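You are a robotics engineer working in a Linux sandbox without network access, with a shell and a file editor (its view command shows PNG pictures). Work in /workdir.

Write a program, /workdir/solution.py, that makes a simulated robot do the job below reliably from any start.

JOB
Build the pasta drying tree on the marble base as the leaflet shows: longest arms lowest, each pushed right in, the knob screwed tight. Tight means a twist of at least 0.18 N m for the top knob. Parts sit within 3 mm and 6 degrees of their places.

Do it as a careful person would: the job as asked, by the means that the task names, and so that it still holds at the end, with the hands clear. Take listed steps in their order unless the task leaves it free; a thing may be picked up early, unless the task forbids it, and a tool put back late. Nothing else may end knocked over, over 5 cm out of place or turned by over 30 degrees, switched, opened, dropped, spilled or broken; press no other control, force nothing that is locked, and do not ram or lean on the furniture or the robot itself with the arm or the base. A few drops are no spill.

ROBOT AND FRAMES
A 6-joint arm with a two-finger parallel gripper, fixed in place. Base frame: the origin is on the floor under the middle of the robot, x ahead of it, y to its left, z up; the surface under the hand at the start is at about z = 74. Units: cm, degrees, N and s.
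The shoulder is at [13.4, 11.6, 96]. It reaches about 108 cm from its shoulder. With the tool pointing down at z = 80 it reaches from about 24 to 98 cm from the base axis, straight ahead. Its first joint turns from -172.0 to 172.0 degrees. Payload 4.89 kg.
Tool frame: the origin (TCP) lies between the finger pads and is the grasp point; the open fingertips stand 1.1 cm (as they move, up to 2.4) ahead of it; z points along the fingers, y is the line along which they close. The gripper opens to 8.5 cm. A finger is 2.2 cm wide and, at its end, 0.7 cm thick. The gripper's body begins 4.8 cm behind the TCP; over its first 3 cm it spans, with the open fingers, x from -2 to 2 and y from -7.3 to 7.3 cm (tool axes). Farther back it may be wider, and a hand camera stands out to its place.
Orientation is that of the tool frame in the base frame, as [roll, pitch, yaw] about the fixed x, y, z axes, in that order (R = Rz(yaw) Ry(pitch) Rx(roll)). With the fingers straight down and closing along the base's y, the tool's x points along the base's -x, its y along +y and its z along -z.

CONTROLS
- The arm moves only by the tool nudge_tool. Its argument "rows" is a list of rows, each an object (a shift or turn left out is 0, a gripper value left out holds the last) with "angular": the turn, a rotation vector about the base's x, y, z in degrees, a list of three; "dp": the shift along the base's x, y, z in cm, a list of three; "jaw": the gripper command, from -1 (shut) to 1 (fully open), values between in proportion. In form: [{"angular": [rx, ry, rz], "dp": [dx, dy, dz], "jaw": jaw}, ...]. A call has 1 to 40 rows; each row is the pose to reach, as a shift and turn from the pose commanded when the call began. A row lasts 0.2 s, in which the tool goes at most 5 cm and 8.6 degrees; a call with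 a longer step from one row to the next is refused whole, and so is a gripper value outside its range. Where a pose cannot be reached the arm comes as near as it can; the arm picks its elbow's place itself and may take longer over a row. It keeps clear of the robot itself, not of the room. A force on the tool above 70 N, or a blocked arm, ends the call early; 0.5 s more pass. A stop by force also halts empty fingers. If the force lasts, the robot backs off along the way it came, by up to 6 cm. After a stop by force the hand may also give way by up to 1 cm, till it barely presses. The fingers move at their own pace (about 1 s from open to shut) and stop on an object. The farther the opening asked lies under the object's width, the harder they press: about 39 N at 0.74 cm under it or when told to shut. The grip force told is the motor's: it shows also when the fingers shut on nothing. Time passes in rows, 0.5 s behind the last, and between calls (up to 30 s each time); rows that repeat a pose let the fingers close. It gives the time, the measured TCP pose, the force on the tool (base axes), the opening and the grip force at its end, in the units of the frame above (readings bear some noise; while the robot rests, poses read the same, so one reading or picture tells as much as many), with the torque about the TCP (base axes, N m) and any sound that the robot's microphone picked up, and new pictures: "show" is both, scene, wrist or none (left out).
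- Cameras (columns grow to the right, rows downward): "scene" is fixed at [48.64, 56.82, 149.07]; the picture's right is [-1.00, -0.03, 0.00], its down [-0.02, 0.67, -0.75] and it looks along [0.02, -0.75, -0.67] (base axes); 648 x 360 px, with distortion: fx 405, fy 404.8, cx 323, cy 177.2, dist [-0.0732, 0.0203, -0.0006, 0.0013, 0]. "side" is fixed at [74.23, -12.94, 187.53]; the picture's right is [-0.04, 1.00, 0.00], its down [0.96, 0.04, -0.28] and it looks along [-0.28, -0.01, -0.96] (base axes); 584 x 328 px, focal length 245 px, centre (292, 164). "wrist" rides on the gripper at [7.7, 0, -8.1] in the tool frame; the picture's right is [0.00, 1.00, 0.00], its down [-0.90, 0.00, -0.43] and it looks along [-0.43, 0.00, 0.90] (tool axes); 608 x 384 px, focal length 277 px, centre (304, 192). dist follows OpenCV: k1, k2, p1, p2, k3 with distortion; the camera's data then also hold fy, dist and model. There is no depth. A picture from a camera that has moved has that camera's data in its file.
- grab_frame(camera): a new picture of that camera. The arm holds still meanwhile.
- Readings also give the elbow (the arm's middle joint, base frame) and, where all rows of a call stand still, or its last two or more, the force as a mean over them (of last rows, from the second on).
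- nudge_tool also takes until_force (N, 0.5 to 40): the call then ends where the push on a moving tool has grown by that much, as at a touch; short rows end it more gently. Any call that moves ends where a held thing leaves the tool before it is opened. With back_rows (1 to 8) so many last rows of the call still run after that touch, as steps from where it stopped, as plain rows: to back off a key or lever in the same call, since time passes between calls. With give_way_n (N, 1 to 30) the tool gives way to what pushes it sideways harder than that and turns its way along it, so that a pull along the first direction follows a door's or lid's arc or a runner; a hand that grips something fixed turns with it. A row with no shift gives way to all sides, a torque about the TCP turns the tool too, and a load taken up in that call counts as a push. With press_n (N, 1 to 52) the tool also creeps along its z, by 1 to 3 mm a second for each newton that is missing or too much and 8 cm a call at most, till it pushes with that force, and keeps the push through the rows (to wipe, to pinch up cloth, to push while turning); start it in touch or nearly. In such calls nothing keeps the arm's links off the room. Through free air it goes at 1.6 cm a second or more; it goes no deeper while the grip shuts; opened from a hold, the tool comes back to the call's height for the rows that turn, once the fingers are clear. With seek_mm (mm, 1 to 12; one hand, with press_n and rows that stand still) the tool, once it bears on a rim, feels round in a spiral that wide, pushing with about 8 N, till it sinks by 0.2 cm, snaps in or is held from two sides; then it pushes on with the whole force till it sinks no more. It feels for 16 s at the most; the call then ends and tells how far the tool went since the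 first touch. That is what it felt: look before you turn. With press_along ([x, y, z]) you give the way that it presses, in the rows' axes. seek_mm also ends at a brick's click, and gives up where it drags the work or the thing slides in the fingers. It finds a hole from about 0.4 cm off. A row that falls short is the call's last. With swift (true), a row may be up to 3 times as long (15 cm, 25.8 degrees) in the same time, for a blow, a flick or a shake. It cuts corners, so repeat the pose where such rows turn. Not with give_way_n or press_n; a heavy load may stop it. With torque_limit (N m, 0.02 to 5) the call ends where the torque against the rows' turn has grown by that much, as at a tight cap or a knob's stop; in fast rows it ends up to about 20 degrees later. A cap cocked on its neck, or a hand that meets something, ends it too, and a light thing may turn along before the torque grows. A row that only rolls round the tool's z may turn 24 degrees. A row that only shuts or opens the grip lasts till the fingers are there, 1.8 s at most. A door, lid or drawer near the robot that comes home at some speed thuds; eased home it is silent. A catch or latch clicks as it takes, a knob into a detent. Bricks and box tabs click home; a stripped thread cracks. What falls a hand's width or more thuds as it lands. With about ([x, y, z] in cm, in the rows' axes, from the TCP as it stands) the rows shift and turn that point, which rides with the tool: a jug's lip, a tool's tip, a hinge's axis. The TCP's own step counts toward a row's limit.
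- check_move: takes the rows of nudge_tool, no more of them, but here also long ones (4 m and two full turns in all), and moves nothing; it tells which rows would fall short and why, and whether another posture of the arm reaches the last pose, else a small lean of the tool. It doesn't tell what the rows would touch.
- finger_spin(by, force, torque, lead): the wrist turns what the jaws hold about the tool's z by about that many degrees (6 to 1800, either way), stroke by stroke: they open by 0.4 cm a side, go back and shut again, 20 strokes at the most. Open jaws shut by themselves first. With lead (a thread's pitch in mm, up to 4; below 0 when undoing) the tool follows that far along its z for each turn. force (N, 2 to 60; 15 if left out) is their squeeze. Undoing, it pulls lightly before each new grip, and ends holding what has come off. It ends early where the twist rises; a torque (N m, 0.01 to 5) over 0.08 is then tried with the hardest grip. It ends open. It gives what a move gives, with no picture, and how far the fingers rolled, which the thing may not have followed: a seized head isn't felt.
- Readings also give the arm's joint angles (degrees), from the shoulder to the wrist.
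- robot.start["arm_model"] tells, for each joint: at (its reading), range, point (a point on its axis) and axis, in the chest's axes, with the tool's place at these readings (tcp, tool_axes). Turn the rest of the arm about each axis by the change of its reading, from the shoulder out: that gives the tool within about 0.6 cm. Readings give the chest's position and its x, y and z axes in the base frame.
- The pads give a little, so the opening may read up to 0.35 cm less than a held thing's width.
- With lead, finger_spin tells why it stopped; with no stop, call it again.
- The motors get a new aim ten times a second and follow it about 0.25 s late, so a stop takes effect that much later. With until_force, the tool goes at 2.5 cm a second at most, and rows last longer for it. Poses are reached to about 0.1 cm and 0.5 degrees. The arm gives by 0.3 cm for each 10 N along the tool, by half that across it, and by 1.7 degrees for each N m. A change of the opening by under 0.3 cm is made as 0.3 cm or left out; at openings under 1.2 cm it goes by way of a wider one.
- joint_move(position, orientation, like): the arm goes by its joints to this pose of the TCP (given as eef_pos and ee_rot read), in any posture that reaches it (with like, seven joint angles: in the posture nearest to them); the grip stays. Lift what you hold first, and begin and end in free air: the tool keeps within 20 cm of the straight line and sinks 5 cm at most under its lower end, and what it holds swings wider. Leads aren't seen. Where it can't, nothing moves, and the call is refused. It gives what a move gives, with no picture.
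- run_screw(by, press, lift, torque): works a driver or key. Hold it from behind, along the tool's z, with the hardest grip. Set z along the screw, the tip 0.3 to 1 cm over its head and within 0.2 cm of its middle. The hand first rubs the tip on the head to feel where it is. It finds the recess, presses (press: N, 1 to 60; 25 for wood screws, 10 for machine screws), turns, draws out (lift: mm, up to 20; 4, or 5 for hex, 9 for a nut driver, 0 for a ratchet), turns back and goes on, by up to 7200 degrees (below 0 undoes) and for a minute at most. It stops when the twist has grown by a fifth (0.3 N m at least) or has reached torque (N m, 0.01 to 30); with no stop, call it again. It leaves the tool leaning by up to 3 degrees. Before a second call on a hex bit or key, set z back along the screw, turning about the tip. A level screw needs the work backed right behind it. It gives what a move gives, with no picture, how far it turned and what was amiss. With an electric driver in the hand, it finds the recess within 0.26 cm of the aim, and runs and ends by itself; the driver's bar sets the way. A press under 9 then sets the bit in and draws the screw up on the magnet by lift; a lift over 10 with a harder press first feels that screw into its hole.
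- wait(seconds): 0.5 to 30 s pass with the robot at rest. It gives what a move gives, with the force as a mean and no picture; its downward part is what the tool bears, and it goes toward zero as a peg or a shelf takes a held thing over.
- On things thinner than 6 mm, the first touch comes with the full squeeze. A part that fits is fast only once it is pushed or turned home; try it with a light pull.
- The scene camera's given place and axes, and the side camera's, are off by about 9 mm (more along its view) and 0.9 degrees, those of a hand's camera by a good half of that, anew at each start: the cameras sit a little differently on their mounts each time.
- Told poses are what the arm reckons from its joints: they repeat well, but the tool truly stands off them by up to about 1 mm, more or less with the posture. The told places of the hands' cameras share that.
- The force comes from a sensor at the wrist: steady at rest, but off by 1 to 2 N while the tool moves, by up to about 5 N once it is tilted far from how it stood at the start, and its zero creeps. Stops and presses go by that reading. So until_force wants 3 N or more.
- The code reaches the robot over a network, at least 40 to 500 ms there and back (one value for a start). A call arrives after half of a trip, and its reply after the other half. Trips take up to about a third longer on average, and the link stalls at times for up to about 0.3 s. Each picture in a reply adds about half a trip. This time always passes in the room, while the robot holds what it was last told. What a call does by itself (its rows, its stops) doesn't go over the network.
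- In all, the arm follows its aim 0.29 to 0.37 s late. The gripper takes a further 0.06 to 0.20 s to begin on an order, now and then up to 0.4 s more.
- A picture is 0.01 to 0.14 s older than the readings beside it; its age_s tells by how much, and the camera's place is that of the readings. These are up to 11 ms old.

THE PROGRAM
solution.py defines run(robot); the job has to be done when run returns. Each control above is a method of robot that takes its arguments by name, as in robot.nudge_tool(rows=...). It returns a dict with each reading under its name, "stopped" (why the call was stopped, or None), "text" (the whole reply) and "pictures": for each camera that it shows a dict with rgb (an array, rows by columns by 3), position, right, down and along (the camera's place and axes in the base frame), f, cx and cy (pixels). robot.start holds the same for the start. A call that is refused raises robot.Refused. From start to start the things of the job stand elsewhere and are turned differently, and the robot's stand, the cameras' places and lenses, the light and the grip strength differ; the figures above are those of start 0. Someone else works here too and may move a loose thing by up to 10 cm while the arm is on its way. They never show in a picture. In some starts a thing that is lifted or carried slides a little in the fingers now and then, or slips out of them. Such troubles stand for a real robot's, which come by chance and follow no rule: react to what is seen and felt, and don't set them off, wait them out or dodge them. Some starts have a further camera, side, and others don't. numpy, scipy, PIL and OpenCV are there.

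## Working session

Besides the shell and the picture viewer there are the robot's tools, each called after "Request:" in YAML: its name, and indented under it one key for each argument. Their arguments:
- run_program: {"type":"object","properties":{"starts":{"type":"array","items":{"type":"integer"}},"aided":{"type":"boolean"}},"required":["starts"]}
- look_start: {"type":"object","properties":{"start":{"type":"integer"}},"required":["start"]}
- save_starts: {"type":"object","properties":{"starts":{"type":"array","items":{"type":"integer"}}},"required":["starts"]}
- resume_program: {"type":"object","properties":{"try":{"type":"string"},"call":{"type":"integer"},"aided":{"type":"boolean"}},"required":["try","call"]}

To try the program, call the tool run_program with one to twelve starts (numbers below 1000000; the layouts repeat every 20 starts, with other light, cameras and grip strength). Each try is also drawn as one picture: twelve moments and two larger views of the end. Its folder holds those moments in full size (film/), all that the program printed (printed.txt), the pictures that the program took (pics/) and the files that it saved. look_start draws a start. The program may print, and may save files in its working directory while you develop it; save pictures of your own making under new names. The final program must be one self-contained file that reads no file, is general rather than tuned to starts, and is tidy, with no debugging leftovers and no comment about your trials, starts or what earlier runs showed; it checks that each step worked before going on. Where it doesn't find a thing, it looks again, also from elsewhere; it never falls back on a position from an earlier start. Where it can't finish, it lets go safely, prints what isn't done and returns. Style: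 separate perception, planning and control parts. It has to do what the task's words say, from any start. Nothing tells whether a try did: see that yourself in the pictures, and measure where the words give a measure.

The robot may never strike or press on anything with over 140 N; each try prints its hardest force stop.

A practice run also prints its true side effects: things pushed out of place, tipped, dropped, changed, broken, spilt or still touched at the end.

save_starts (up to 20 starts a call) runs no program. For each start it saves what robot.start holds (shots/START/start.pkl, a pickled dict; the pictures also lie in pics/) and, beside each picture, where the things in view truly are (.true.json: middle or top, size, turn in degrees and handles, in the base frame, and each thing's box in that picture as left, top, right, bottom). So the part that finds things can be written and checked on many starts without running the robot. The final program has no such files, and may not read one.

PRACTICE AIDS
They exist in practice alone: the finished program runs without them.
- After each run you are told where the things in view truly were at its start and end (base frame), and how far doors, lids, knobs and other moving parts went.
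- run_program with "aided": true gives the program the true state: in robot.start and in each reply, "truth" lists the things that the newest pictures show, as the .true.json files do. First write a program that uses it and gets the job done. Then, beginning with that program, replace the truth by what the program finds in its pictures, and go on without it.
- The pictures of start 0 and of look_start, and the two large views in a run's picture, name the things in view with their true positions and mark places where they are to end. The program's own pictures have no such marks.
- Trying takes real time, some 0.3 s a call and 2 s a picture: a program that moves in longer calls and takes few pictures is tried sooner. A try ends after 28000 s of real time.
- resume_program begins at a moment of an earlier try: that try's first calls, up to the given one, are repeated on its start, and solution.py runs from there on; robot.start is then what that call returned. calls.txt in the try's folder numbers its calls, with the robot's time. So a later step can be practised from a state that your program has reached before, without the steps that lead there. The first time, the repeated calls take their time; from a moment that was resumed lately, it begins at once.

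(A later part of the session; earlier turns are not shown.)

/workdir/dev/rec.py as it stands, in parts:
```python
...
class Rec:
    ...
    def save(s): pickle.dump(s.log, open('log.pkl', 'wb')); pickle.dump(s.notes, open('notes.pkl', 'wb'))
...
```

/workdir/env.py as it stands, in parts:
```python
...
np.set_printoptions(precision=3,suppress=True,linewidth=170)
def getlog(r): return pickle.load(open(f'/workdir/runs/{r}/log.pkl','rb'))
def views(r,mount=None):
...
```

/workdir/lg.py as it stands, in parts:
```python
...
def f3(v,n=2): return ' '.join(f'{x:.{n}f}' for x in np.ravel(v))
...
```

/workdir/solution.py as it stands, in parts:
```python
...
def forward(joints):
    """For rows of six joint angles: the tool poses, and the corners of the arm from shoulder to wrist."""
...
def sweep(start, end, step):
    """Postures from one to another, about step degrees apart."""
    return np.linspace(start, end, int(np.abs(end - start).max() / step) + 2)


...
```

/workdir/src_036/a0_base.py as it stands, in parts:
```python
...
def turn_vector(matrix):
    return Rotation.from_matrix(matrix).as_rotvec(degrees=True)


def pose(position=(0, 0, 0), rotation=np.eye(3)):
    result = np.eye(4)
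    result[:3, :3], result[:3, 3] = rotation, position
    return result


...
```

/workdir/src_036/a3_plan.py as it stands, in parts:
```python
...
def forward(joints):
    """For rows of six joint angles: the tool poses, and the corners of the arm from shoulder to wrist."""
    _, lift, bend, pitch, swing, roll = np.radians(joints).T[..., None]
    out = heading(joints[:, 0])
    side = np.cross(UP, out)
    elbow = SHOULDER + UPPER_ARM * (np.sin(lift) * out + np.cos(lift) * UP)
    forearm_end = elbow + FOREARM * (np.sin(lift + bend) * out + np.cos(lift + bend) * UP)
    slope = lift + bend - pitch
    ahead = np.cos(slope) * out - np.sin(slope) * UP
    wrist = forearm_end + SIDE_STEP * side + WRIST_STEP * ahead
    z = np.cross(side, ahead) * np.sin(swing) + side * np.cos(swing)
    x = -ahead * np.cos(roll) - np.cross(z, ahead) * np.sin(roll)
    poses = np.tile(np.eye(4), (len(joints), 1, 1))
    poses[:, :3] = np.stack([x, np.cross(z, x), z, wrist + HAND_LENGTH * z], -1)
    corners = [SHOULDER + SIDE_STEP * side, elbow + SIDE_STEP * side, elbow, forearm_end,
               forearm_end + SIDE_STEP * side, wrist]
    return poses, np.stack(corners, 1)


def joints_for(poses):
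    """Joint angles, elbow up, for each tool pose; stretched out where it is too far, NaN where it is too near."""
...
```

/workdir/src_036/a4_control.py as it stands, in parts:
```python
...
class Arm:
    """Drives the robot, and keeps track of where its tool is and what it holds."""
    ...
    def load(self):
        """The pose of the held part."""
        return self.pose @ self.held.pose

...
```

```bash
cd /workdir && cat src/a5_job.py
```

```text
# ======================================================================================
# The job
# ======================================================================================

class Scout:
    """Looks round with the hand camera and finds out where everything is."""

    def __init__(self, arm, scene_camera):
        self.arm = arm
        self.site = None
        self.rounds = 0
        self.home = shifted(arm.pose, max(TABLE + 40 - arm.pose[2, 3], 0) * UP)
        eye, sight = np.array(scene_camera["position"]), np.array(scene_camera["along"])
        middle = eye + sight * (TABLE - eye[2]) / sight[2]
        self.area = upright(middle, azimuth(middle - SHOULDER))  # the fixed camera is aimed at the table

    def airspace(self, height):
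        """The room below this height over the table, where anything may stand."""
        ahead = self.area[:3, 0]
        return Solid(upright(SHOULDER * (1, 1, 0) + 140 * ahead, azimuth(ahead)), (100, 200, TABLE + height))

    def overview(self, distance, height):
        """Pictures of the whole table, each time from other places. The arm stays above the height."""
        arm, views = self.arm, []
        self.rounds += 1
        arm.jaw = WIDEST
        known, high = self.site.solids() if self.site else [], [self.airspace(height)]
        tilts, yaws = np.arange(-20, 56, 5), np.arange(0, 360, 10)
        side = np.sign(place(inverse(self.area), arm.pose[:3, 3])[1])
        for i, along in enumerate((48, 36, 22, 8, -8, -22, -36, -48)):
            spot = place(self.area, (-8 if i % 2 else 14, side * along + 4 * (self.rounds % 3 - 1), 0))
            poses = viewpoints(spot, distance, yaws, tilts)
            twist = joints_for(poses)[:, 5] + 100 * side * np.sign(along)
            costs = np.abs(np.tile(tilts, len(yaws)) - 17) + 0.15 * np.abs(twist)
            goal = cheapest(poses, costs, arm.balls(), known + high)
            if goal is not None:
                arm.go(goal, known + high if views or not known else known)
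                views.append(arm.look())
        return views

    def close_ups(self, shoulder):
        """Pictures of the top of the rod from all round."""
        arm, views = self.arm, []
        for yaw in azimuth(SHOULDER - shoulder) + np.arange(135, -141, -55):
            goal = cheapest(viewpoints(shoulder, 10, [yaw], [-20], 110), [0], arm.balls(), [self.airspace(29)], -1.5)
            if goal is not None:
                arm.go(goal, [self.airspace(27)])
                views.append(arm.look())
        arm.move(shifted(arm.pose, 4 * UP))
        return views

    def round_the_tree(self):
        """Pictures of the tree from several sides."""
        arm, site, views = self.arm, self.site, []
        arm.jaw = WIDEST
        middle = place(site.rod, -9 * UP)
        turns, tilts = np.arange(-20, 21, 10), np.arange(20, 61, 10)
        costs = np.abs(box_corners(turns, tilts) - (0, 50)).sum(1)
        for yaw in azimuth(middle - SHOULDER) + np.array([-120, -40, 40, 120]):
            goal = cheapest(viewpoints(middle, 32, yaw + turns, tilts), costs, arm.balls(), site.solids(), 2.9)
            if goal is not None:
                arm.go(goal, site.solids())
                views.append(arm.look())
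        return views

    def calibrate(self, views):
        """Learns the camera's place and colour cast, until the site is known."""
        if not self.site:
            greys = [warmth(view.smooth[60:230:4, 200:400:4]) for view in views[:8]]
            self.arm.hand_camera.cast, self.arm.hand_camera.error = float(np.median(greys)), calibrate(views)

    def find_rod(self, marble, views):
        """The rod's frame, or None, from a rough pose of the marble. Adds the pictures that it takes to the views."""
        site = self.site
        if site and marble_has_stayed(site, views):
            return site.rod
        if marble is None:
            return None
        if site and PALE_HUB not in site.to_do():  # the top hub hides the rod
            return shifted(site.rod, (fit_marble(marble, views).pose - site.marble.pose)[:3, 3] * (1, 1, 0))
        close = self.close_ups(fit_marble(marble, views).pose[:3, 3] + ROD_SHOULDER * UP)
        views += close
        self.calibrate(views)
        middle = fit_marble(marble, views).pose[:2, 3]
        guess = upright((*middle, TABLE + MARBLE.length / 2 + ROD_SHOULDER), azimuth(site.rod[:3, 0]) if site else 0)
        return fit_rod(guess, close, 0.5, range(-45, 45, 5))

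    def find_site(self, views):
        """Finds the table, the leaflet and the rod."""
        top = TopView(list(views), self.area, (60, 85))
        leaflet, rod = find_leaflet(top), self.find_rod(find_marble(top), views)
        if rod is None or leaflet is None and not self.site:
            raise Trouble("the marble base with its rod, or the leaflet, was not found")
        if not self.site:
            self.site = Site(find_table(top, rod), leaflet, rod)
            self.area = shifted(self.site.table.frame, self.site.table.half[2] * UP)
        self.site.rod, self.site.leaflet = rod, self.site.leaflet if leaflet is None else leaflet

    def take_stock(self, views, thorough):
        """Finds the racks and the loose parts, if thorough also fallen ones. Returns whether all parts are there."""
        site, kinds = self.site, self.site.to_do()
        top = TopView(views, self.area, np.add(site.table.half[:2], 4), site.screens())
        allowed = top.within(Solid(self.area, site.table.half), -1.0)
        site.loose = find_parts(top, kinds, allowed, site.loose)
        if thorough:
            site.loose = find_fallen(top, kinds, allowed, site.loose)
        site.racks = find_racks(top, site.loose, allowed)
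        return len(site.loose) == len(kinds)

    def explore(self):
        """Finds everything anew, with a second, closer round of pictures if a part is missing."""
        if not self.rounds:
            self.arm.move(self.home)
        views = self.overview(50, 29)
        self.calibrate(views)
        self.find_site(views)
        if not self.take_stock(views, thorough=False):
            self.take_stock(views + self.overview(36, 13), thorough=True)


class Builder:
    """Builds the tree step by step."""

    PATIENCE = 8  # setbacks in a row, without a part built in between
    TIGHT = 0.26  # N m
    WINDING = 1500  # the degrees that the knob needs at least to come down on the stack
    # Where a hole is felt for, round by round: above and beside a measured socket, and in rings round the stud.
    SOCKET_SPOTS = ([(0.07, 0), (0.23, 0), (-0.1, 0), (0.07, 0.17), (0.07, -0.17), (-0.27, 0)],
                    [(0.07, 0), (0.39, 0), (0.23, 0.16), (0.23, -0.16), (-0.12, 0.16), (-0.12, -0.16), (0.55, 0),
                     (0.39, 0.16), (0.39, -0.16), (-0.44, 0), (0.7, 0)])
    STUD_SPOTS = [[(0, 0), *(radius * heading(np.arange(0, 360, step))[:, :2])]
                  for radius, step in ((0.15, 60), (0.3, 30))]

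    def __init__(self, robot):
        self.arm = Arm(robot)
        self.scout = Scout(self.arm, robot.start["pictures"]["scene"])
        self.wound, self.tight = 0.0, False  # how far the knob has been turned, and whether it is tight
        self.doubtful = []  # built arms that could be neither seen nor felt to be right in

    @property
    def site(self):
        return self.scout.site

    def go(self, goal):
        self.arm.go(goal, self.site.solids())

    def look_from(self, tools):
        views = []
        for tool in tools:
            self.go(tool)
            views.append(self.arm.look())
        return views

    # ---- Taking and leaving parts ----

    def locate(self, part, hover):
        """The present pose of a loose part; one that lies or has fallen is also looked at from the side."""
        arm, site = self.arm, self.site
        arm.jaw = jaw_gap(part.kind)
        asides = np.array([hover @ pose((0, side, -1)) for side in (5, -5)])
        aside = cheapest(asides, -asides[:, 2, 3], hand_balls(arm.jaw), site.solids())
        views = self.look_from([hover] if aside is None or part.stands and not part.has_fallen else [aside, hover])
        found = fit_resting(part, views, site.screens(), (10, 6, 4, 2, 2), askew=len(views) > 1)
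        if found.outer < 0.6 or not looks_right(Part(part.kind, found.pose), views, site.screens()):
            site.loose.remove(part)
            raise Trouble(f"the {part.kind.name} is not where it was")
        return found.pose

    def close_on(self, part, tool):
        """Comes in from the pose where the part was looked at, and grips it."""
        arm = self.arm
        arm.move(backed(tool, HOVER / 2))
        if arm.feel(tool, 0.5, 7):
            if offset(tool, arm.pose)[2] < -0.3:
                arm.move(backed(tool, HOVER))
                raise Trouble(f"the fingers met something on their way to the {part.kind.name}")
            arm.move(backed(arm.pose, 0.1))
        arm.grip(part)

    def take(self, plan, replan):
        """Looks at the part from close by, grips it and lifts it. Returns the plan that it came to."""
        arm, part = self.arm, plan.part
        for _ in range(6):
            seen = self.locate(part, backed(plan.pick @ plan.grip, HOVER))
            change, had_fallen = offset(part.pose, seen), part.has_fallen
            plan.pick, part.pose = seen @ inverse(part.pose) @ plan.pick, seen
            if (np.linalg.norm(change[:3]) > 0.8 or np.linalg.norm(change[3:]) > 4 or part.has_fallen > had_fallen
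                    or not passable(pick_path(plan.pick @ plan.grip), part.kind, self.site.solids(part))):
                plan = replan(part)
                if plan is None:
                    break
                continue
            try:
                self.close_on(Part(part.kind, plan.pick), plan.pick @ plan.grip)
                arm.move(shifted(arm.pose, 2 * UP), shifted(arm.pose, LIFT * UP), step=1.5)
            except Slipped:
                continue
            self.site.loose.remove(part)
            return plan
        raise Trouble(f"the {part.kind.name} could not be picked up")

    def measure_held(self, views):
        held = self.arm.held
        seen = fit_held(held.kind, held.pose, views)
        if seen is None:
            raise Trouble(f"the {held.kind.name} has swung round in the fingers")
        held.pose = seen

    def check_room(self, path, solids):
        if not passable(path, self.arm.held.kind, solids):
            raise Trouble(f"there is no room with the {self.arm.held.kind.name} as it sits in the hand")

    def put_down(self, spot):
        """Lowers the held part onto a spot below it, and lets go where it comes to rest."""
        arm, kind = self.arm, self.arm.held.kind
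        spot = min(like_poses(kind, spot, 3), key=lambda each: np.linalg.norm(offset(arm.load, each)[3:]))
        rest = arm.tool_for(spot)
        self.check_room(pick_path(rest), self.site.solids())
        arm.move(shifted(rest, (arm.pose - rest)[2, 3] * UP))
        if not arm.feel(shifted(rest, 1.2 * UP), 0.5, 7):
            arm.feel(shifted(rest, -0.1 * UP), 0.12, 4)
        self.site.loose.append(Part(kind, spot))
        arm.release(kind)

    def put_away(self):
        """Leaves whatever is in the hand on a free spot of the table. It comes from high up, as it may dangle."""
        arm = self.arm
        for spot in places_to_leave(self.site, arm.held, arm.pose) if arm.held else ():
            with suppress(Trouble):
                self.go(shifted(arm.tool_for(spot), (LIFT + arm.held.kind.length) * UP))
                self.put_down(spot)
            if not arm.held:
                return
        if arm.held:
            raise Trouble(f"no place was found for the {arm.held.kind.name}")

    def bring_within_reach(self):
        """Moves the parts that could not be taken straight to their seats when their turn comes."""
        site, arm, moved = self.site, self.arm, []
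        for _ in range(8):
            for part, planner in moves_ahead(site, arm.pose, moved):
                plan = planner(part)
                if plan:
                    spot = self.take(plan, planner).put
                    self.measure_held(self.look_from([shifted(arm.tool_for(spot), LIFT * UP)]))
                    self.put_down(spot)
                    moved.append(site.loose[-1])
                    break
            else:
                return

    def find_hole(self, aim, axes, depth, spots):
        """Feels for a hole with the held part: at these spots, and close round any where it begins to go in.

        The axes' z is the way in. Returns what the part lacks to the aim once it is in, else None."""
        def tool(spot, gap):
            return arm.tool_for(shifted(aim, axes @ (*spot, -gap)))

        def push(spot, before):
            touched, lack = arm.feel(tool(spot, -0.8), 0.1, 3), (aim - arm.load)[:3, 3] @ axes[:, 2]
            merely_rubbed = touched and 0.1 < lack < before - 0.15
            return push(spot, lack) if merely_rubbed else (touched, lack)

        arm, spots, gap, least = self.arm, list(spots), depth + 1.0, depth - 0.15
        while spots:
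            spot = spots.pop(0)
            arm.move(tool(spot, gap))
            touched, lack = push(spot, depth)
            if touched and lack < 0.35:
                return lack
            gap = max(lack, depth) + 0.4
            arm.move(tool(spot, gap), step=0.5)
            if not touched:
                break
            if lack < least:
                spots[:0], least = spot + 0.1 * heading([0, 180, 90, 270])[:, :2], lack - 0.1
        arm.move(tool((0, 0), depth + STAND_OFF))
        return None

    # ---- Sleeves, hubs and the knob. A seat is a pose in the rod's frame. ----

    def height_over(self, seat):
        return (self.arm.load - self.site.rod @ seat)[2, 3]

    def over_stud(self, seat):
        """Measures the rod and the held part against each other, and sets the part over the stud."""
        site, arm = self.site, self.arm
        views = self.look_from(rod_lookouts(site.rod, arm.tool_for(site.rod @ seat)))
        self.measure_held(views)
        rod = fit_rod(site.rod, views, 0.5, held=arm.held.solid(0.1))
        if rod is None:
            raise Trouble("the rod is not where it was")
        site.rod = rod
        self.check_room(put_path(arm.held.kind, rod, rod @ seat, inverse(arm.held.pose)), site.solids())
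        above = arm.tool_for(entry(arm.held.kind, rod, rod @ seat, STAND_OFF))
        arm.move(climb(arm.pose, above), above, above)

    def onto_rod(self, seat):
        """Lowers the held sleeve or hub until it is past the rod's shoulder; it feels round if it has to."""
        arm = self.arm
        for _ in range(3):
            self.over_stud(seat)
            start = arm.pose
            deep = shifted(start, -(STAND_OFF + STUD.length + 0.75) * UP)
            if arm.feel(shifted(deep, -0.6 * UP), 0.1, 4) and arm.pose[2, 3] > deep[2, 3]:
                arm.seek(12)
            if arm.pose[2, 3] < deep[2, 3] + 0.15:
                return
            arm.move(shifted(arm.pose, (start[2, 3] + 1.0 - arm.pose[2, 3]) * UP), step=0.5)
        raise Trouble(f"the {arm.held.kind.name} does not go onto the rod")

    def slide_down(self, seat):
        """Lowers the held sleeve or hub down the rod. Returns whether it is felt to land at its seat."""
        arm = self.arm
        self.onto_rod(seat)
        if self.height_over(seat) > 0.8:
            arm.feel(shifted(arm.pose, (0.6 - self.height_over(seat)) * UP), 0.5, 22)
        landed = arm.feel(shifted(arm.pose, (-0.7 - self.height_over(seat)) * UP), 0.1, 10)
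        return landed and abs(self.height_over(seat)) < 0.3

    def thread(self, seat):
        """Builds in the held sleeve or hub."""
        site, arm, kind = self.site, self.arm, self.arm.held.kind
        lookout = backed(arm.tool_for(site.rod @ seat), HOVER)
        try:
            felt = self.slide_down(seat)
            arm.release(kind)
        except Slipped:  # it may have slid home by itself
            felt = False
            arm.set_jaw(jaw_gap(kind))
        found = fit_on_rod(site, Part(kind, seat), self.look_from([lookout]))
        change = offset(site.rod @ seat, found.pose)
        seen = found.outer > 0.4 and abs(change[2]) < 0.3
        if not (felt or seen):
            raise Trouble(f"the {kind.name} does not sit where it belongs")
        site.built.append(Part(kind, seat @ upright(0, seen * change[5])))

    def set_knob(self, seat):
        """Sets the held knob on the stud, and keeps hold of it."""
        site = self.site
        for spots in self.STUD_SPOTS:
            self.over_stud(seat)
            aim = entry(KNOB, site.rod, site.rod @ seat, -KNOB_MOUTH)
            if self.find_hole(aim, leaning(0, 0), KNOB_MOUTH, spots) is not None:
                site.built.append(Part(KNOB, seat))
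                self.wound = 0.0
                return
        raise Trouble("the knob does not go onto the stud")

    def return_to_knob(self, knob):
        site, arm = self.site, self.arm
        tool = shifted(site.rod @ knob.pose @ grip_at(KNOB, 0), 0.3 * UP)
        arm.jaw = jaw_gap(KNOB)
        self.go(backed(tool, HOVER))
        self.close_on(site.in_room(knob), tool)

    def wind(self):
        """Screws the knob down. If it binds too soon, its thread has caught askew: it is undone and begun again."""
        arm = self.arm
        try:
            for _ in range(8):
                rolled, binds = arm.spin(1800, self.TIGHT)
                self.wound += rolled
                self.tight = binds and self.wound > self.WINDING
                if self.tight:
                    return
                if binds:
                    self.wound = max(self.wound - arm.spin(-self.wound - 90, 1.0)[0], 0.0)
            raise Trouble("the knob does not get tight")
        finally:
            arm.release(KNOB)

    def tighten(self):
        """Tightens the knob that sits on the stud; one that has come off counts as loose again."""
        knob, = self.site.built_in("knob")
        try:
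            if not self.arm.held:
                self.return_to_knob(knob)
            self.wind()
        except Slipped:
            self.site.built.remove(knob)
            raise

    # ---- Arms ----

    def measure_socket(self, seat):
        """Measures the held arm and the hub. Returns the seat as it is seen, at the height that the stack gives it."""
        site, arm, kind = self.site, self.arm, self.arm.held.kind
        hub, views = site.hub_for(kind), self.look_from(socket_lookouts(site, site.rod @ seat, arm.held))
        self.measure_held(views)
        found = fit_hub(site, hub, views, [Part(kind, view.tool @ arm.held.pose).solid(0.1) for view in views])
        if found.outer > 0.5:
            return levelled(inverse(site.rod) @ found.pose @ inverse(hub.pose) @ seat, seat[2, 3])
        if marble_has_stayed(site, views):
            return seat
        raise Trouble(f"the {hub.kind.name} is not where it was")

    def push_in(self, seat):
        """Sets the held arm into its socket."""
        site, arm, kind = self.site, self.arm, self.arm.held.kind
        for spots in self.SOCKET_SPOTS:
            part = Part(kind, self.measure_socket(seat))
            aim = site.rod @ part.pose
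            self.check_room(put_path(kind, site.rod, aim, inverse(arm.held.pose)), site.solids())
            self.go(arm.tool_for(entry(kind, site.rod, aim, STAND_OFF)))
            lack = self.find_hole(aim, lying(0, azimuth(aim[:3, 2]))[:3, :3], SOCKET_DEPTH, spots)
            if lack is not None:
                site.built.append(part)
                arm.release(kind)
                self.push_home(part, [arm.look()], 0.2, felt=-0.25 < lack < 0.12)
                return
        raise Trouble(f"the {kind.name} does not go into its socket")

    def seen_lack(self, part, views):
        """What a built arm lacks to its seat in these pictures, or None if it isn't seen. Notes the way it points."""
        site = self.site
        found = fit_in_socket(site, part, views)
        if not found.support[FLANK] > 0.4:
            return None
        ends = [place(frame, -part.kind.length / 2 * UP) for frame in (inverse(site.rod) @ found.pose, part.pose)]
        part.pose = upright(0, azimuth(ends[0]) - azimuth(ends[1])) @ part.pose
        return -offset(site.rod @ part.pose, found.pose)[2]

    def push_on(self, part, grip, lack):
        """Takes hold of a built arm, lifts it level so that it cannot bind, and pushes. Returns how far it went."""
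        site, arm, kind = self.site, self.arm, part.kind
        seat = site.rod @ part.pose
        hanging = sagging(kind, seat, lack)
        arm.jaw = REGRIP_GAP
        self.go(backed(hanging @ grip, HOVER))
        try:
            self.close_on(Part(kind, hanging), hanging @ grip)
        except Slipped:
            site.built.remove(part)
            raise Trouble(f"the {kind.name} is not in its socket") from None
        try:
            arm.move(arm.tool_for(backed(seat, lack + 0.1)), step=0.2)
            arm.feel(arm.tool_for(backed(seat, -1.0)), 0.1, 3)
            return lack + offset(seat, arm.load)[2]
        finally:
            arm.release(kind)

    def push_home(self, part, views, slack, felt=True):
        """Returns whether a built arm is right in. It is pushed on until it is seen so, or goes no farther."""
        for _ in range(3):
            lack = self.seen_lack(part, views)
            if felt and lack is not None and lack < slack:
                return True
            lack = np.clip(lack or 0, 0, 1.5)
            grip = plan_regrip(self.site, part, lack)
            if grip is None:
                break
            if self.push_on(part, grip, lack) < 0.15:
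                return True
            views, felt = [self.arm.look()], True
        return False

    def inspect(self):
        """Looks the finished tree over."""
        self.doubtful = self.site.built_in("arm")
        views = self.scout.round_the_tree()
        self.doubtful = [part for part in self.doubtful if not self.push_home(part, views, 0.28)]

    # ---- The whole ----

    def step(self, kind):
        """Fetches a part of this kind and builds it in."""
        site, arm = self.site, self.arm
        parts = next_choice(site, kind)
        plan = parts and plan_part(site, parts, arm.pose)
        if not plan:
            raise Trouble(f"no {kind.name} was found within reach")
        plan = self.take(plan, lambda seen: plan_part(site, [seen], arm.pose))
        build_in = self.push_in if kind in ARMS else self.set_knob if kind is KNOB else self.thread
        build_in(inverse(site.rod) @ plan.put)

    def to_do(self):
        return self.site.to_do() if self.site else LEAFLET_STEPS

    def carry_on(self):
        """Looks round, and does all that is left to do."""
        self.put_away()
        self.scout.explore()
        self.bring_within_reach()
        while self.to_do():
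            self.step(self.to_do()[0])
        if not self.tight:
            self.tighten()
        self.inspect()

    def build(self):
        setbacks = []
        while setbacks.count(len(self.to_do())) < self.PATIENCE:
            try:
                self.carry_on()
                break
            except (Trouble, ValueError) as trouble:
                print(f"Setback: {trouble}.")
                setbacks.append(len(self.to_do()))
        if self.site:
            with suppress(Trouble):
                self.put_away()
            with suppress(Trouble):
                self.go(self.scout.home)

    def left_undone(self):
        return ([f"a {kind.name} is not built in" for kind in self.to_do()]
                + [f"a {part.kind.name} may not be right in" for part in self.doubtful]
                + ["the knob is not tight"] * (not self.tight))


def run(robot):
    builder = Builder(robot)
    builder.build()
    undone = builder.left_undone()
    print("Not done: " + "; ".join(undone) + "." if undone else "The tree is built and its knob is tight.")
```

```bash
cd /workdir && cat src/a4_control.py
```

```text
# ======================================================================================
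# Control: moves, the gripper and pictures.
# ======================================================================================

class Arm:
    """Drives the robot, and keeps track of where its tool is and what it holds."""

    def __init__(self, robot):
        self.robot = robot
        self.reply = robot.start
        self.pose = self.measured()  # as commanded
        self.readings = 1  # on how many readings that pose rests
        self.jaw = WIDEST
        self.held = None  # the part in the hand, with its pose in the tool frame
        self.hand_camera = HandCamera()

    def measured(self):
        return pose(self.reply["eef_pos"], Rotation.from_euler("xyz", self.reply["ee_rot"], degrees=True).as_matrix())

    @property
    def opening(self):
        return self.reply["grip_width"]

    @property
    def stopped(self):
        return self.reply["stopped"] or ""

    @property
    def load(self):
        """The pose of the held part."""
        return self.pose @ self.held.pose

    def tool_for(self, frame):
        """The tool's pose that brings the held part to this pose."""
        return frame @ inverse(self.held.pose)

    def balls(self):
        return carrying(self.held) if self.held else np.r_[hand_balls(self.opening), hand_balls(self.jaw)]

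    def resume(self):
        """Takes up the pose at which the robot has ended a call by itself."""
        self.pose, self.readings = self.measured(), 1

    def call(self, control, **arguments):
        try:
            self.reply = control(**arguments)
        except self.robot.Refused as refusal:
            raise Trouble(f"the robot refused a call: {refusal}") from refusal

    def send(self, poses, **options):
        """Runs one row for each pose. Returns whether the move ended early, which only its options may allow."""
        while poses:
            rows = []
            for each in poses[:40]:
                swing = turn_vector(each[:3, :3] @ self.pose[:3, :3].T)
                if np.linalg.norm(swing) > 165:
                    break
                rows.append({"dp": (each - self.pose)[:3, 3].tolist(), "angular": swing.tolist(),
                             "jaw": float(np.clip(2 * self.jaw / WIDEST - 1, -1, 1))})
            self.call(self.robot.nudge_tool, rows=rows, **options)
            self.pose, poses = poses[len(rows) - 1], poses[len(rows):]
            miss = offset(self.pose, self.measured())
            early = self.stopped or np.linalg.norm(miss[:3]) > 1.0 or np.linalg.norm(miss[3:]) > 3.0
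            if early:
                self.resume()
            self.check_grip()
            if early and not options:
                raise Trouble(self.stopped or "the arm fell short of its aim")
            if early:
                return True
        return False

    def move(self, *goals, step=3.0, **options):
        """Goes straight from goal to goal, by at most step for each row."""
        if joint_room(joints_for(goals)).min() < -5:
            raise Trouble("the pose is out of reach")
        poses, last = [], self.pose
        for goal in goals:
            change = offset(last, goal)
            count = int(max(np.linalg.norm(change[:3]) / step, np.linalg.norm(change[3:]) / 6.0)) + 1
            poses += [nudged(last, change * (i + 1) / count) for i in range(count)]
            last = goal
        return self.send(poses, **options)

    def feel(self, goal, step, force):
        """Goes straight toward the goal until the force has grown by this much. Returns whether it has."""
        way = unit((goal - self.pose)[:3, 3] + 1e-9)
        touched = self.move(goal, step=step, until_force=force)
        if "on the row's line" in self.stopped:
            self.pose = shifted(goal, way * ((self.pose - goal)[:3, 3] @ way))
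        return touched

    def go(self, goal, solids):
        """Takes the tool to a pose by a way that is clear of the solids, with a short halt at each corner."""
        corners, poses = route(self.pose, goal, self.balls(), solids), [self.pose]
        for start, end in zip(corners, corners[1:]):
            if np.abs(end - start).max() < 0.01:
                continue
            way = forward(sweep(start, end, 0.4))[0]
            for here, onward in zip(way, way[1:]):
                change = offset(poses[-1], onward)
                if np.linalg.norm(change[:3]) > 4.8 or np.linalg.norm(change[3:]) > 8.3:
                    poses.append(here)
            poses += [way[-1]] * 2
        self.send(poses[1:])

    def seek(self, force):
        """Feels round for a hole straight below, and pushes what is held into it."""
        self.send([self.pose] * 2, press_n=force, press_along=[0, 0, -1], seek_mm=2)
        self.resume()

    def spin(self, degrees, torque):
        """Screws what lies between the fingers. Returns how far they rolled, and whether the torque was reached."""
        self.held = None
        self.call(self.robot.finger_spin, by=degrees, force=20, torque=torque, lead=THREAD_PITCH * np.sign(degrees))
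        self.resume()
        self.jaw = self.opening
        if self.opening < KNOB.radius:
            raise Slipped("the knob is not between the fingers")
        return abs(self.reply["fingers rolled"]), "torque asked" in self.stopped

    def set_jaw(self, opening):
        self.jaw = opening
        self.send([self.pose])

    def grip(self, part):
        """Shuts the fingers on a part, whose pose is given in the room. They bring it to the middle between them."""
        self.set_jaw(0.0)
        tool = nudged(self.pose, offset(self.pose, self.measured()) * (1, 0, 1, 0, 1, 0))
        self.held = Part(part.kind, inverse(tool) @ part.pose)
        try:
            self.check_grip(0.82 if part.kind in ARMS else 0.65)
        except Slipped:
            self.release(part.kind)
            raise

    def check_grip(self, least=0.65):
        """The opening has to match the held part: at least this share of its width, at most about its diagonal."""
        if self.held:
            kind = self.held.kind
            share = self.opening / (2 * kind.radius)
            if "left the tool" in self.stopped or not least < share < (1.25 if kind.slender else 1.6):
                self.held = None
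                raise Slipped(f"the {kind.name} is not in the hand")

    def release(self, kind):
        """Opens the fingers and draws them back from a part of this kind."""
        self.held = None
        self.set_jaw(jaw_gap(kind))
        self.move(backed(self.pose, 2), backed(self.pose, HOVER), step=1.5)

    def look(self):
        """A picture from the hand camera, once the arm has settled. It also keeps the commanded pose from drifting."""
        self.call(self.robot.nudge_tool, rows=[{}], show="wrist")
        view = View(self.reply["pictures"]["wrist"], self.hand_camera, self.opening)
        self.readings = min(self.readings + 1, 8)
        self.pose = nudged(self.pose, offset(self.pose, view.tool) / self.readings)
        self.check_grip()
        return view
```

```bash
cd /workdir && python lg.py 036_start1030 291 312; python - <<'E'
from lg import *
L=getlog('036_start1030')
for i in range(300,308):
    n,k,x=L[i]
    print(i,n,len(k.get('rows',[])),x.get('joint angles'),x.get('text','')[:600].replace('\n',' | ') if i==304 else '')
E
```

```text
291 654s look @ 45.40 -48.90 100.84 F -2.4 -1.1 -3.9 w5.05 
    fit_on_rod -0.01 -0.02 0.00 -0.01 -0.00 -0.00 | nan 0.97 0.86
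    >step pale hub
    plan_part tilt 45 roll 0 cost 4.0
292 662s 27r[23.8 3.8 -4.8]  @ 69.15 -45.09 95.98 F -0.4 -1.2 -0.1 w7.66 
293 666s 17r[18.0 19.4 -14.5]  @ 87.16 -25.66 81.51 F -0.7 -1.7 -2.1 w7.66 
294 667s look @ 87.16 -25.67 81.52 F -1.0 -1.6 -1.9 w7.66 
    fit_resting 0.02 0.05 -0.02 -0.01 -0.00 77.91 | nan 0.98 0.93
    plan_part tilt 45 roll 0 cost 3.1
295 669s 4r[-1.6 -0.7 -0.0]  @ 85.55 -26.41 81.51 F -0.9 -1.5 -2.8 w7.66 
296 670s look @ 85.55 -26.40 81.50 F -0.7 -1.6 -3.0 w7.66 
    fit_resting -0.02 0.01 -0.01 -0.01 -0.01 9.51 | nan 0.98 1.00
    plan_part tilt 45 roll 0 cost 3.3
297 672s 3r[0.9 0.5 -0.0]  @ 86.46 -25.86 81.50 F -1.6 -2.0 -1.9 w7.66 
298 672s look @ 86.45 -25.87 81.50 F -1.6 -1.8 -2.0 w7.66 
    fit_resting -0.00 -0.03 -0.01 -0.01 0.00 1.92 | nan 0.98 1.00
299 674s 2r[0.8 -2.3 -2.5]  @ 87.33 -28.16 79.01 F -1.2 -1.2 -1.9 w7.66 
300 676s 7r[1.0 -2.3 -2.5] until_force=7 @ 88.30 -30.45 76.56 F -1.2 -2.2 -2.0 w7.66 
301 678s 1r[0.0 0.0 0.0]  @ 88.29 -30.45 76.57 F -1.3 -2.0 -2.0 w5.54 
302 680s 5r[0.0 -0.0 6.0]  @ 88.28 -30.46 82.49 F -1.3 -2.2 -2.9 w5.54 
303 685s 20r[-48.1 -17.5 37.2]  @ 40.26 -47.90 119.69 F 0.0 0.2 0.8 w5.54 
304 688s 24r[5.0 -2.3 -17.3]  @ 27.10 -28.79 138.72 F -1.7 -0.1 -1.3 w5.54 
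    !slide_down the arm fell short of its aim
305 693s 20r[37.5 -22.1 -37.9]  @ 64.59 -50.82 100.87 F 0.1 -1.0 0.9 w5.54 
306 696s 11r[16.1 11.9 -15.9]  @ 80.76 -39.06 85.01 F -0.6 -0.9 -0.5 w5.54 
307 696s 1r[0.0 0.0 0.0]  @ 80.76 -39.06 85.01 F -0.6 -1.1 -0.4 w5.54 
308 700s 15r[0.0 0.0 -7.2] until_force=7 @ 80.77 -39.03 77.80 F -0.4 -1.5 -0.4 w5.54 
309 703s 11r[0.0 -0.0 -1.3] until_force=4 @ 80.79 -39.05 76.56 F -0.8 -1.5 0.5 w5.54 
310 704s 1r[0.0 0.0 0.0]  @ 80.77 -39.06 76.48 F -0.8 -1.5 -0.3 w7.56 
311 706s 6r[0.4 4.9 5.0]  @ 81.12 -34.08 81.45 F -0.4 -1.6 -0.5 w7.59 
    >explore 
312 709s 10r[18.5 21.4 29.0]  @ 99.61 -12.73 110.48 F -1.2 -2.0 -2.4 w8.51 
300 nudge_tool 7 [-21.2, 64.6, 0.0, 67.6, 167.4, 119.7, -144.8] 
301 nudge_tool 1 [-21.2, 64.6, 0.0, 67.6, 167.5, 119.7, -144.8] 
302 nudge_tool 5 [-21.2, 59.0, 0.0, 68.7, 163.0, 119.7, -144.8] 
303 nudge_tool 20 [-69.5, 21.8, 0.0, 53.3, 59.6, 85.4, -32.3] 
304 nudge_tool 24 [-91.1, 5.5, 0.0, 45.9, 13.0, 70.1, 18.3] time_s: 687.7 | eef_pos: [27.1, -28.79, 138.72] | ee_rot: [175.5, -42.3, 65.4] | force: [-1.7, -0.1, -1.3] | torque: [0.05, -0.24, -0.14] | grip_width: 5.54 | grasp_force: 33.0 | joint angles: [-91.1, 5.5, 0.0, 45.9, 13.0, 70.1, 18.3] | elbow: [6.59, -4.1, 138.3] | out of reach, approached as far as the arm can: row 11 (row 11: the arm would meet the robot's body; short by 2.7 cm and 8.0 degrees) | joints allow a turn about the tool's z of: [150.0, -190.0] | chest position: [0.01, 0.02, 95.99] | chest axes: [[1.0, 0.0, 0.0], [0.0, 1.0, 0.0], [0.0, 0.0, 1.0]]
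305 nudge_tool 20 [-43.3, 40.2, 0.0, 59.2, 103.1, 115.0, -81.3] 
306 nudge_tool 11 [-25.9, 56.5, 0.0, 65.2, 141.3, 131.2, -118.5] 
307 nudge_tool 1 [-25.9, 56.5, 0.0, 65.2, 141.3, 131.2, -118.5] 
```

```bash
cd /workdir && cat src/a3_plan.py
```

```text
# ======================================================================================
# Planning: kinematics, clearances, routes and grasps.
# ======================================================================================

SHOULDER = np.array([6.0, 0.0, 96.0])
UPPER_ARM, FOREARM, SIDE_STEP, WRIST_STEP, HAND_LENGTH = 42.5, 39.2, 13.4, 10.0, 24.21
# Narrower than the joints' own ranges where the arm would stretch out, or meet itself or the robot's mast.
JOINT_LOW = np.array([-104.5, -20.0, 6.0, -62.0, 18.0, -173.0])
JOINT_HIGH = np.array([35.0, 108.0, 152.0, 265.0, 142.0, 173.0])


def forward(joints):
    """For rows of six joint angles: the tool poses, and the corners of the arm from shoulder to wrist."""
    _, lift, bend, pitch, swing, roll = np.radians(joints).T[..., None]
    out = heading(joints[:, 0])
    side = np.cross(UP, out)
    elbow = SHOULDER + UPPER_ARM * (np.sin(lift) * out + np.cos(lift) * UP)
    forearm_end = elbow + FOREARM * (np.sin(lift + bend) * out + np.cos(lift + bend) * UP)
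    slope = lift + bend - pitch
    ahead = np.cos(slope) * out - np.sin(slope) * UP
    wrist = forearm_end + SIDE_STEP * side + WRIST_STEP * ahead
    z = np.cross(side, ahead) * np.sin(swing) + side * np.cos(swing)
    x = -ahead * np.cos(roll) - np.cross(z, ahead) * np.sin(roll)
    poses = np.tile(np.eye(4), (len(joints), 1, 1))
    poses[:, :3] = np.stack([x, np.cross(z, x), z, wrist + HAND_LENGTH * z], -1)
    corners = [SHOULDER + SIDE_STEP * side, elbow + SIDE_STEP * side, elbow, forearm_end,
               forearm_end + SIDE_STEP * side, wrist]
    return poses, np.stack(corners, 1)


def joints_for(poses):
    """Joint angles, elbow up, for each tool pose; stretched out where it is too far, NaN where it is too near."""
    poses = np.asarray(poses)
    x, z = poses[:, :3, 0], poses[:, :3, 2]
    wrist = poses[:, :3, 3] - HAND_LENGTH * z - SHOULDER
    with np.errstate(invalid="ignore"):
        base = np.arctan2(wrist[:, 1], wrist[:, 0]) - np.arcsin(SIDE_STEP / np.hypot(*wrist[:, :2].T))
        out = heading(np.degrees(base))
        swing = np.arccos(dot(z, np.cross(UP, out)))
        slope = np.arctan2(-dot(z, out), -z[:, 2])
        ahead = np.cos(slope)[:, None] * out - np.sin(slope)[:, None] * UP
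        end = wrist - WRIST_STEP * ahead
    reach, height = dot(end, out), end[:, 2]
    cosine = (reach ** 2 + height ** 2 - UPPER_ARM ** 2 - FOREARM ** 2) / (2 * UPPER_ARM * FOREARM)
    bend = np.arccos(np.clip(cosine, -1, 1))
    lift = np.arctan2(reach, height) - np.arctan2(FOREARM * np.sin(bend), UPPER_ARM + FOREARM * np.cos(bend))
    roll = np.arctan2(-dot(x, np.cross(z, ahead)), -dot(x, ahead))
    return np.degrees(np.stack([base, lift, bend, lift + bend - slope, swing, roll], -1))


def joint_room(joints):
    """Degrees to the nearest joint limit; below 0 outside of them or out of reach."""
    return np.nan_to_num(np.minimum(joints - JOINT_LOW, JOINT_HIGH - joints).min(-1), nan=-99.0)


FREE = 3.0  # a gap that is as good as any wider one
STAND = Solid(upright(SHOULDER - 30 * UP), (21.0, 24.0))
# The arm as balls: (link, share of the way along it, shift to its left, radius). Its long links are wider than high.
ARM_BALLS = np.array([(0, s, left, 6.0) for s in (0.4, 0.55, 0.7, 0.85) for left in (-1.5, 1.5)]
                     + [(1, s, 0, 7.0) for s in (-0.1, 0.4, 0.9)]
                     + [(2, s, left, 5.9 - 1.2 * s) for s in np.linspace(0.1, 0.9, 10) for left in (-1.75, 1.75)]
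                     + [(3, s, 0, 4.7) for s in (-0.18, 0.1, 0.4, 0.7, 1)]
                     + [(4, s, 0, 4.7) for s in (-0.25, 0.35, 0.7, 1)])


def hand_balls(opening):
    """The gripper and its camera as balls (x, y, z, radius) in the tool frame."""
    gap, tip = opening / 2, fingertip(opening)
    pad = [(0, 0), (0.75, 0), (1.25, 0.7), (1.25, 1.7), (1.25, 2.7), (1.25, 3.7), (0, 1.5)]
    knuckle = 4.4 + opening / 8
    finger = [(x, gap + y, tip - back, 0.05) for x in (-1.1, -0.37, 0.37, 1.1) for y, back in pad]
    finger += [(0, gap + 0.9, tip - 4.4, 1.6), (0, (gap + 0.9 + knuckle) / 2, (tip - 10.9) / 2, 2.1),
               (0, knuckle, -6.5, 2.3), (0, 2.2, -7.0, 2.7)]
    body = [(0, 0, -6.8, 2.5), (0, 0, -10, 4.3), (8.2, 0, -9.2, 2.0), (5.5, 0, -10, 1.8), (-4, 0, -9.7, 2.8)]
    body += [(0, 0, z, 4.6) for z in (-13.5, -17, -20.5, -26.6)]
    return np.vstack([finger, np.array(finger) * (1, -1, 1, 1), body])


def segment_distance(points, start, end):
    along = (end - start)[:, None]
    share = np.clip(dot(points - start[:, None], along) / dot(along, along), 0, 1)
    return np.linalg.norm(points - start[:, None] - share[..., None] * along, axis=-1)


def gaps(joints, balls, solids):
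    """The gaps that the arm, with these balls on its tool, leaves to each solid and to itself, for each posture."""
    poses, corners = forward(joints)
    hand = balls[:, :3] @ poses[:, :3, :3].transpose(0, 2, 1) + poses[:, None, :3, 3]
    link, share, left = ARM_BALLS[:, 0].astype(int), ARM_BALLS[:, 1:2], ARM_BALLS[:, 2:3]
    arm = corners[:, link] * (1 - share) + corners[:, link + 1] * share + left * heading(joints[:, :1] + 90)
    points, radii = np.concatenate([arm, hand], 1), np.r_[ARM_BALLS[:, 3], balls[:, 3]]
    middles = points.mean(0)
    reach = np.linalg.norm(points - middles, axis=-1).max(0) + radii + FREE
    found = [(solid.distance(points[:, near]) - radii[near]).min(1, initial=FREE)
             for solid in solids for near in [solid.distance(middles) < reach]]
    wrist = np.argmax(link == 3)
    found.append((STAND.distance(points[:, wrist:]) - radii[wrist:]).min(1))
    for link, radius in ((0, 7.0), (2, 5.0)):
        found.append((segment_distance(hand, corners[:, link], corners[:, link + 1]) - radius - balls[:, 3]).min(1))
    return np.array(found)


def clearance(joints, balls, solids):
    return gaps(joints, balls, solids).min(0)


def sweep(start, end, step):
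    """Postures from one to another, about step degrees apart."""
    return np.linspace(start, end, int(np.abs(end - start).max() / step) + 2)


def effort(start, end):
    return np.abs((end - start) * (2.0, 2.0, 1.5, 1.0, 1.0, 1.0)).max(-1)


def exits(start, balls, solids, sidestep=True):
    """Clear ways from a posture into the free air above it, each as the postures at its corners."""
    tool = forward(start[None])[0][0]
    least = min(clearance(start[None], balls, solids)[0] - 0.15, 1.0)

    def clear(via):
        room = clearance(sweep(start, via, 1.5), balls, solids) if joint_room(via) > -1.5 else [-1]
        return min(room) > least and room[-1] > 1.5

    inward = unit((SHOULDER - tool[:3, 3]) * (1, 1, 0))
    moves = [rise * UP + pull * inward - back * tool[:3, 2] for rise, (pull, back)
             in product((0, 5, 11, 18, 27, 38), ((0, 0), (0, 6), (8, 0), (18, 0), (30, 0), (-8, 0)))]
    found = [[start, via] for via in joints_for([shifted(tool, move) for move in moves]) if clear(via)]
    if sidestep and not any(forward(way[-1][None])[0][0, 2, 3] > TABLE + 34 for way in found):
        steps = np.random.default_rng(0).normal(size=(150, 6)) * (4, 6, 8, 10, 10, 10)
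        for via in islice(filter(clear, start + steps), 5):
            found += [[start] + way for way in exits(via, balls, solids, False)]
    return found


def route(start, goal, balls, solids):
    """The quickest clear way between two tool poses, as the postures at its corners."""
    first, last = joints_for([start, goal])
    if joint_room(last) < -1.5:
        raise Trouble("the pose is out of reach")
    direct = clearance(sweep(first, last, 1.5), balls, solids)
    if direct.min() > min(direct[0] - 0.15, direct[-1] - 0.15, 2.0) and effort(first, last) < 25 or direct.min() > 2:
        return [first, last]
    ways = [(out + back[::-1], len(out))
            for out, back in product(exits(first, balls, solids), exits(last, balls, solids))]
    for way, i in sorted(ways, key=lambda each: effort(np.array(each[0][1:]), each[0][:-1]).sum()):
        if all(clearance(sweep(way[i - 1], way[i], step), balls, solids).min() > 1.5 for step in (15.0, 1.5)):
            return way
    raise Trouble("no clear way was found")


def viewpoints(target, distance, yaws, tilts, row=150):
    """Tool poses whose camera sees the target at this distance, in this row of its middle column."""
    sight = place(CAMERA_MOUNT, distance * unit([0, (row - 192) / 277, 1]))
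    axes = [leaning(yaw, tilt) for yaw, tilt in product(yaws, tilts)]
    return np.array([pose(target - each @ sight, each) for each in axes])


def cheapest(poses, costs, balls, solids, gap=2.0):
    """The pose of least cost among those that are in reach and clear, or None."""
    joints = joints_for(poses)
    able = np.flatnonzero(joint_room(joints) > 3)
    able = able[clearance(joints[able], balls, solids) > gap] if len(able) else able
    return poses[able[np.argmin(np.asarray(costs)[able])]] if len(able) else None
```

```bash
cd /workdir && python - <<'E'
from lg import *
L=getlog('036_start1030')
x=L[303][2]
P=pose(x['eef_pos'],Rotation.from_euler('xyz',x['ee_rot'],degrees=True).as_matrix())
print(f3(joints_for([P]),1))
for i,r in enumerate(L[304][1]['rows']):
    Q=pose(P[:3,3]+r['dp'],Rotation.from_rotvec(r['angular'],degrees=True).as_matrix()@P[:3,:3])
    print(i+1,f3(Q[:3,3],1),'|',f3(joints_for([Q]),1))
E
ls runs/036_start1030 runs/036_start1030/film
```

```text
-69.5 21.8 53.2 59.5 85.4 -32.2
1 38.2 -46.4 121.7 | -71.7 20.1 52.5 54.8 83.8 -27.0
2 36.2 -44.8 123.7 | -74.0 18.4 51.7 50.0 82.3 -21.8
3 34.4 -43.0 125.7 | -76.2 16.7 51.0 45.2 80.7 -16.6
4 32.8 -41.1 127.7 | -78.4 15.0 50.2 40.4 79.1 -11.4
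5 31.3 -39.1 129.7 | -80.6 13.3 49.5 35.6 77.6 -6.2
6 30.1 -37.0 131.7 | -82.8 11.6 48.7 30.8 76.0 -1.0
7 29.0 -34.9 133.6 | -85.0 9.9 48.0 26.0 74.5 4.2
8 28.2 -32.8 135.4 | -87.1 8.4 47.2 21.6 73.0 9.0
9 27.5 -30.7 137.2 | -89.1 6.8 46.5 17.2 71.6 13.8
10 27.1 -28.6 138.9 | -91.1 5.3 45.8 12.8 70.1 18.6
11 26.8 -26.6 140.4 | -93.0 3.8 45.2 8.7 68.8 23.0
12 26.8 -26.6 140.4 | -93.0 3.8 45.2 8.7 68.8 23.0
13 27.7 -30.2 137.9 | -91.5 6.4 47.2 13.9 67.9 24.3
14 28.9 -33.6 135.1 | -90.0 8.9 49.2 19.0 67.0 25.7
15 30.2 -36.7 132.1 | -88.5 11.5 51.3 24.2 66.0 27.0
16 31.7 -39.5 128.9 | -87.0 14.0 53.3 29.4 65.1 28.4
17 33.4 -42.1 125.5 | -85.4 16.6 55.3 34.6 64.2 29.7
18 35.1 -44.3 122.0 | -83.9 19.1 57.3 39.7 63.3 31.1
19 37.0 -46.2 118.4 | -82.4 21.7 59.3 44.9 62.4 32.4
20 38.9 -47.7 114.7 | -80.9 24.2 61.3 50.1 61.5 33.8
21 40.9 -48.9 110.9 | -79.4 26.8 63.4 55.2 60.5 35.1
22 43.1 -49.8 106.7 | -77.7 29.5 65.5 60.8 59.6 36.6
23 45.2 -50.2 102.4 | -76.1 32.3 67.7 66.4 58.6 38.0
24 45.2 -50.2 102.4 | -76.1 32.3 67.7 66.4 58.6 38.0
runs/036_start1030:
calls.txt
film
film.png
log.pkl
notes.pkl
pics
printed.txt
solution.py

runs/036_start1030/film:
00_0s.png
01_36s.png
02_93s.png
03_126s.png
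04_186s.png
05_273s.png
06_382s.png
07_531s.png
08_738s.png
09_869s.png
10_1025s.png
11_1161s.png
```

```bash
cd /workdir && python - <<'E'
from lg import *
import glob,os
# all joint postures ever reached with q1<-80, and all 'robot's body' events
ev=[];pts=[]
for d in sorted(glob.glob('runs/0*')):
    r=os.path.basename(d)
    if not os.path.exists(d+'/log.pkl'): continue
    if int(r[:3])<24: continue
    try: L=pickle.load(open(d+'/log.pkl','rb'))
    except Exception as e: continue
    for i,(n,k,x) in enumerate(L):
        t=x.get('text','') if isinstance(x,dict) else ''
        if "robot's body" in t or 'out of reach' in t:
            ev.append((r,i,x['joint angles'],t[t.find('out of reach'):][:160].replace('\n',' | ')))
        if isinstance(x,dict) and 'joint angles' in x: pts.append(x['joint angles'])
for e in ev: print(e)
pts=np.array(pts);np.save('/tmp/joints.npy',pts);print(len(pts))
for lo in range(-105,-60,5):
    m=(pts[:,0]>=lo)&(pts[:,0]<lo+5)
    if m.any(): print(lo,m.sum(),'min lift',pts[m,1].min())
E
```

```text
('036_start1030', 304, [-91.1, 5.5, 0.0, 45.9, 13.0, 70.1, 18.3], "out of reach, approached as far as the arm can: row 11 (row 11: the arm would meet the robot's body; short by 2.7 cm and 8.0 degrees) | joints allow a turn about ")
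27915
-105 53 min lift -5.1
-100 206 min lift -16.7
-95 527 min lift -15.3
-90 779 min lift -14.6
-85 1178 min lift -16.9
-80 1639 min lift -11.5
-75 2312 min lift -17.0
-70 2191 min lift -16.4
-65 1753 min lift -16.0
```

View /workdir/runs/036_start1030/film.png

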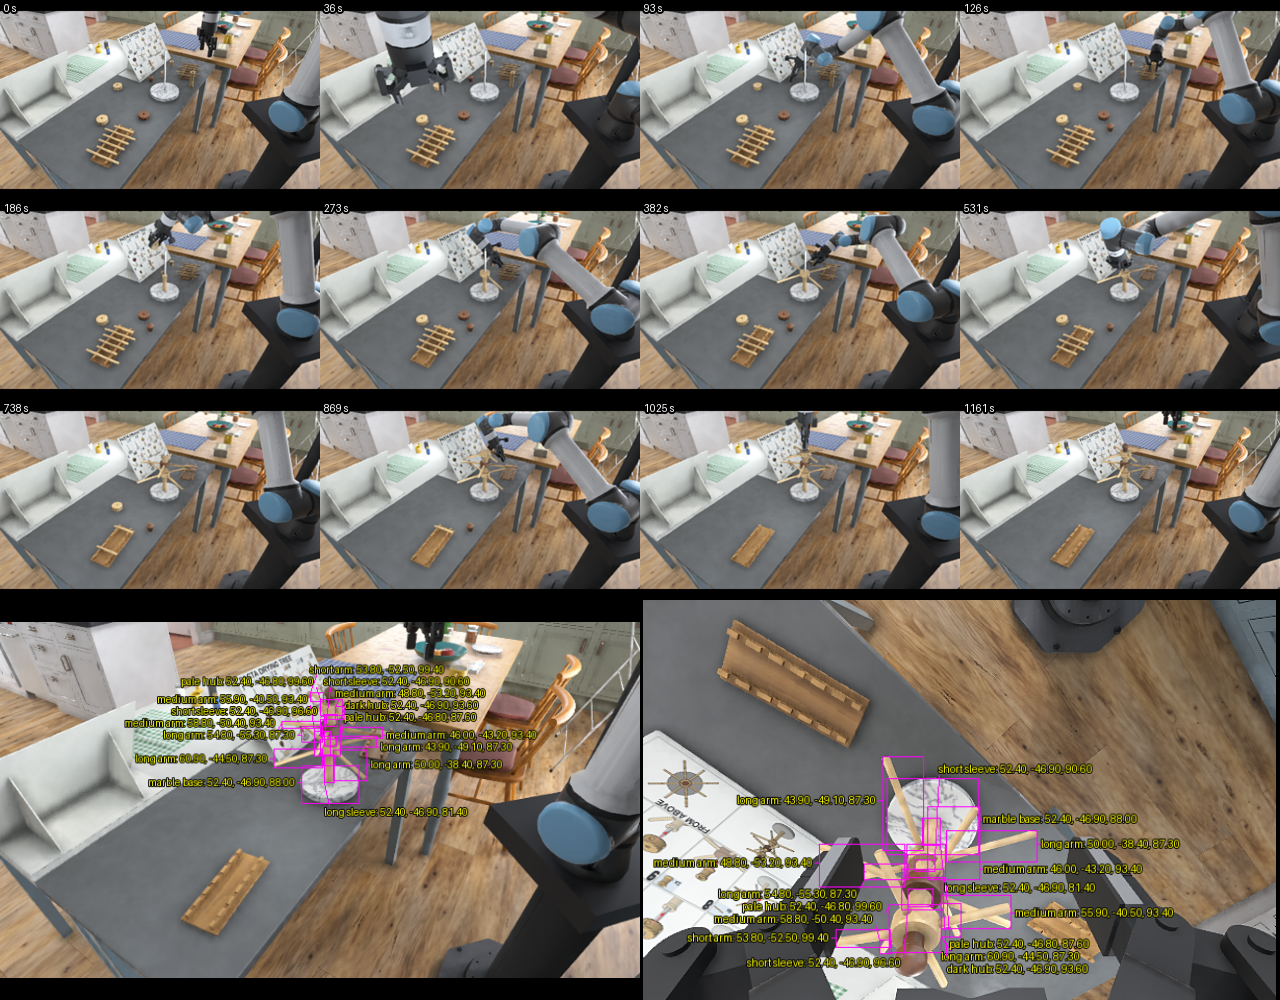

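```bash
cd /workdir && cp solution.py /tmp/solution_keep.py && cat mk.sh && cat > /tmp/probe_body.py <<'E'

def run(robot):
    arm = Arm(robot)
    here = joints_for([arm.pose])[0]
    print("start", here.round(1))
    import re
    def test(target):
        # go up through a free posture, then along q1 to the target
        via = np.array([-60, *target[1:]])
        ways = np.r_[sweep(here, via, 12)[1:], np.linspace(via, target, 26)[1:]][-40:]
        P = forward(ways)[0]
        rows = [{"dp": (p - arm.pose)[:3, 3].tolist(), "angular": turn_vector(p[:3, :3] @ arm.pose[:3, :3].T).tolist()} for p in P]
        try:
            t = robot.check_move(rows=rows)["text"]
        except robot.Refused as e:
            return "refused " + str(e)[:80]
        m = re.search(r"row (\d+)", t)
        if not m: return "ok"
        i = int(m.group(1)) - 1
        return f"q1 {ways[i][0]:.0f} body={'body' in t} end={forward(ways[i:i+1])[1][0][3].round(0)}"
    first = True
    for lift in (-18, -8, 2, 12, 22):
        for bend in (25, 45, 60, 75, 95):
            target = np.array([-110, lift, bend, lift + bend - 20, 80, -20.])
            print(lift, bend, test(target))
E
cat src/a0_base.py src/a1_things.py src/a2*.py src/a3*.py src/a4_control.py /tmp/probe_body.py > solution.py; python -c "import ast;ast.parse(open('solution.py').read())"
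```

```text
#!/bin/bash
cd /workdir; if [ "$1" = final ]; then cat src/a*.py > solution.py; else cat src/a*.py dev/rec.py "$@" > solution.py; fi; python -m pyflakes solution.py 2>/dev/null; python -c "import ast;ast.parse(open('solution.py').read())"
```

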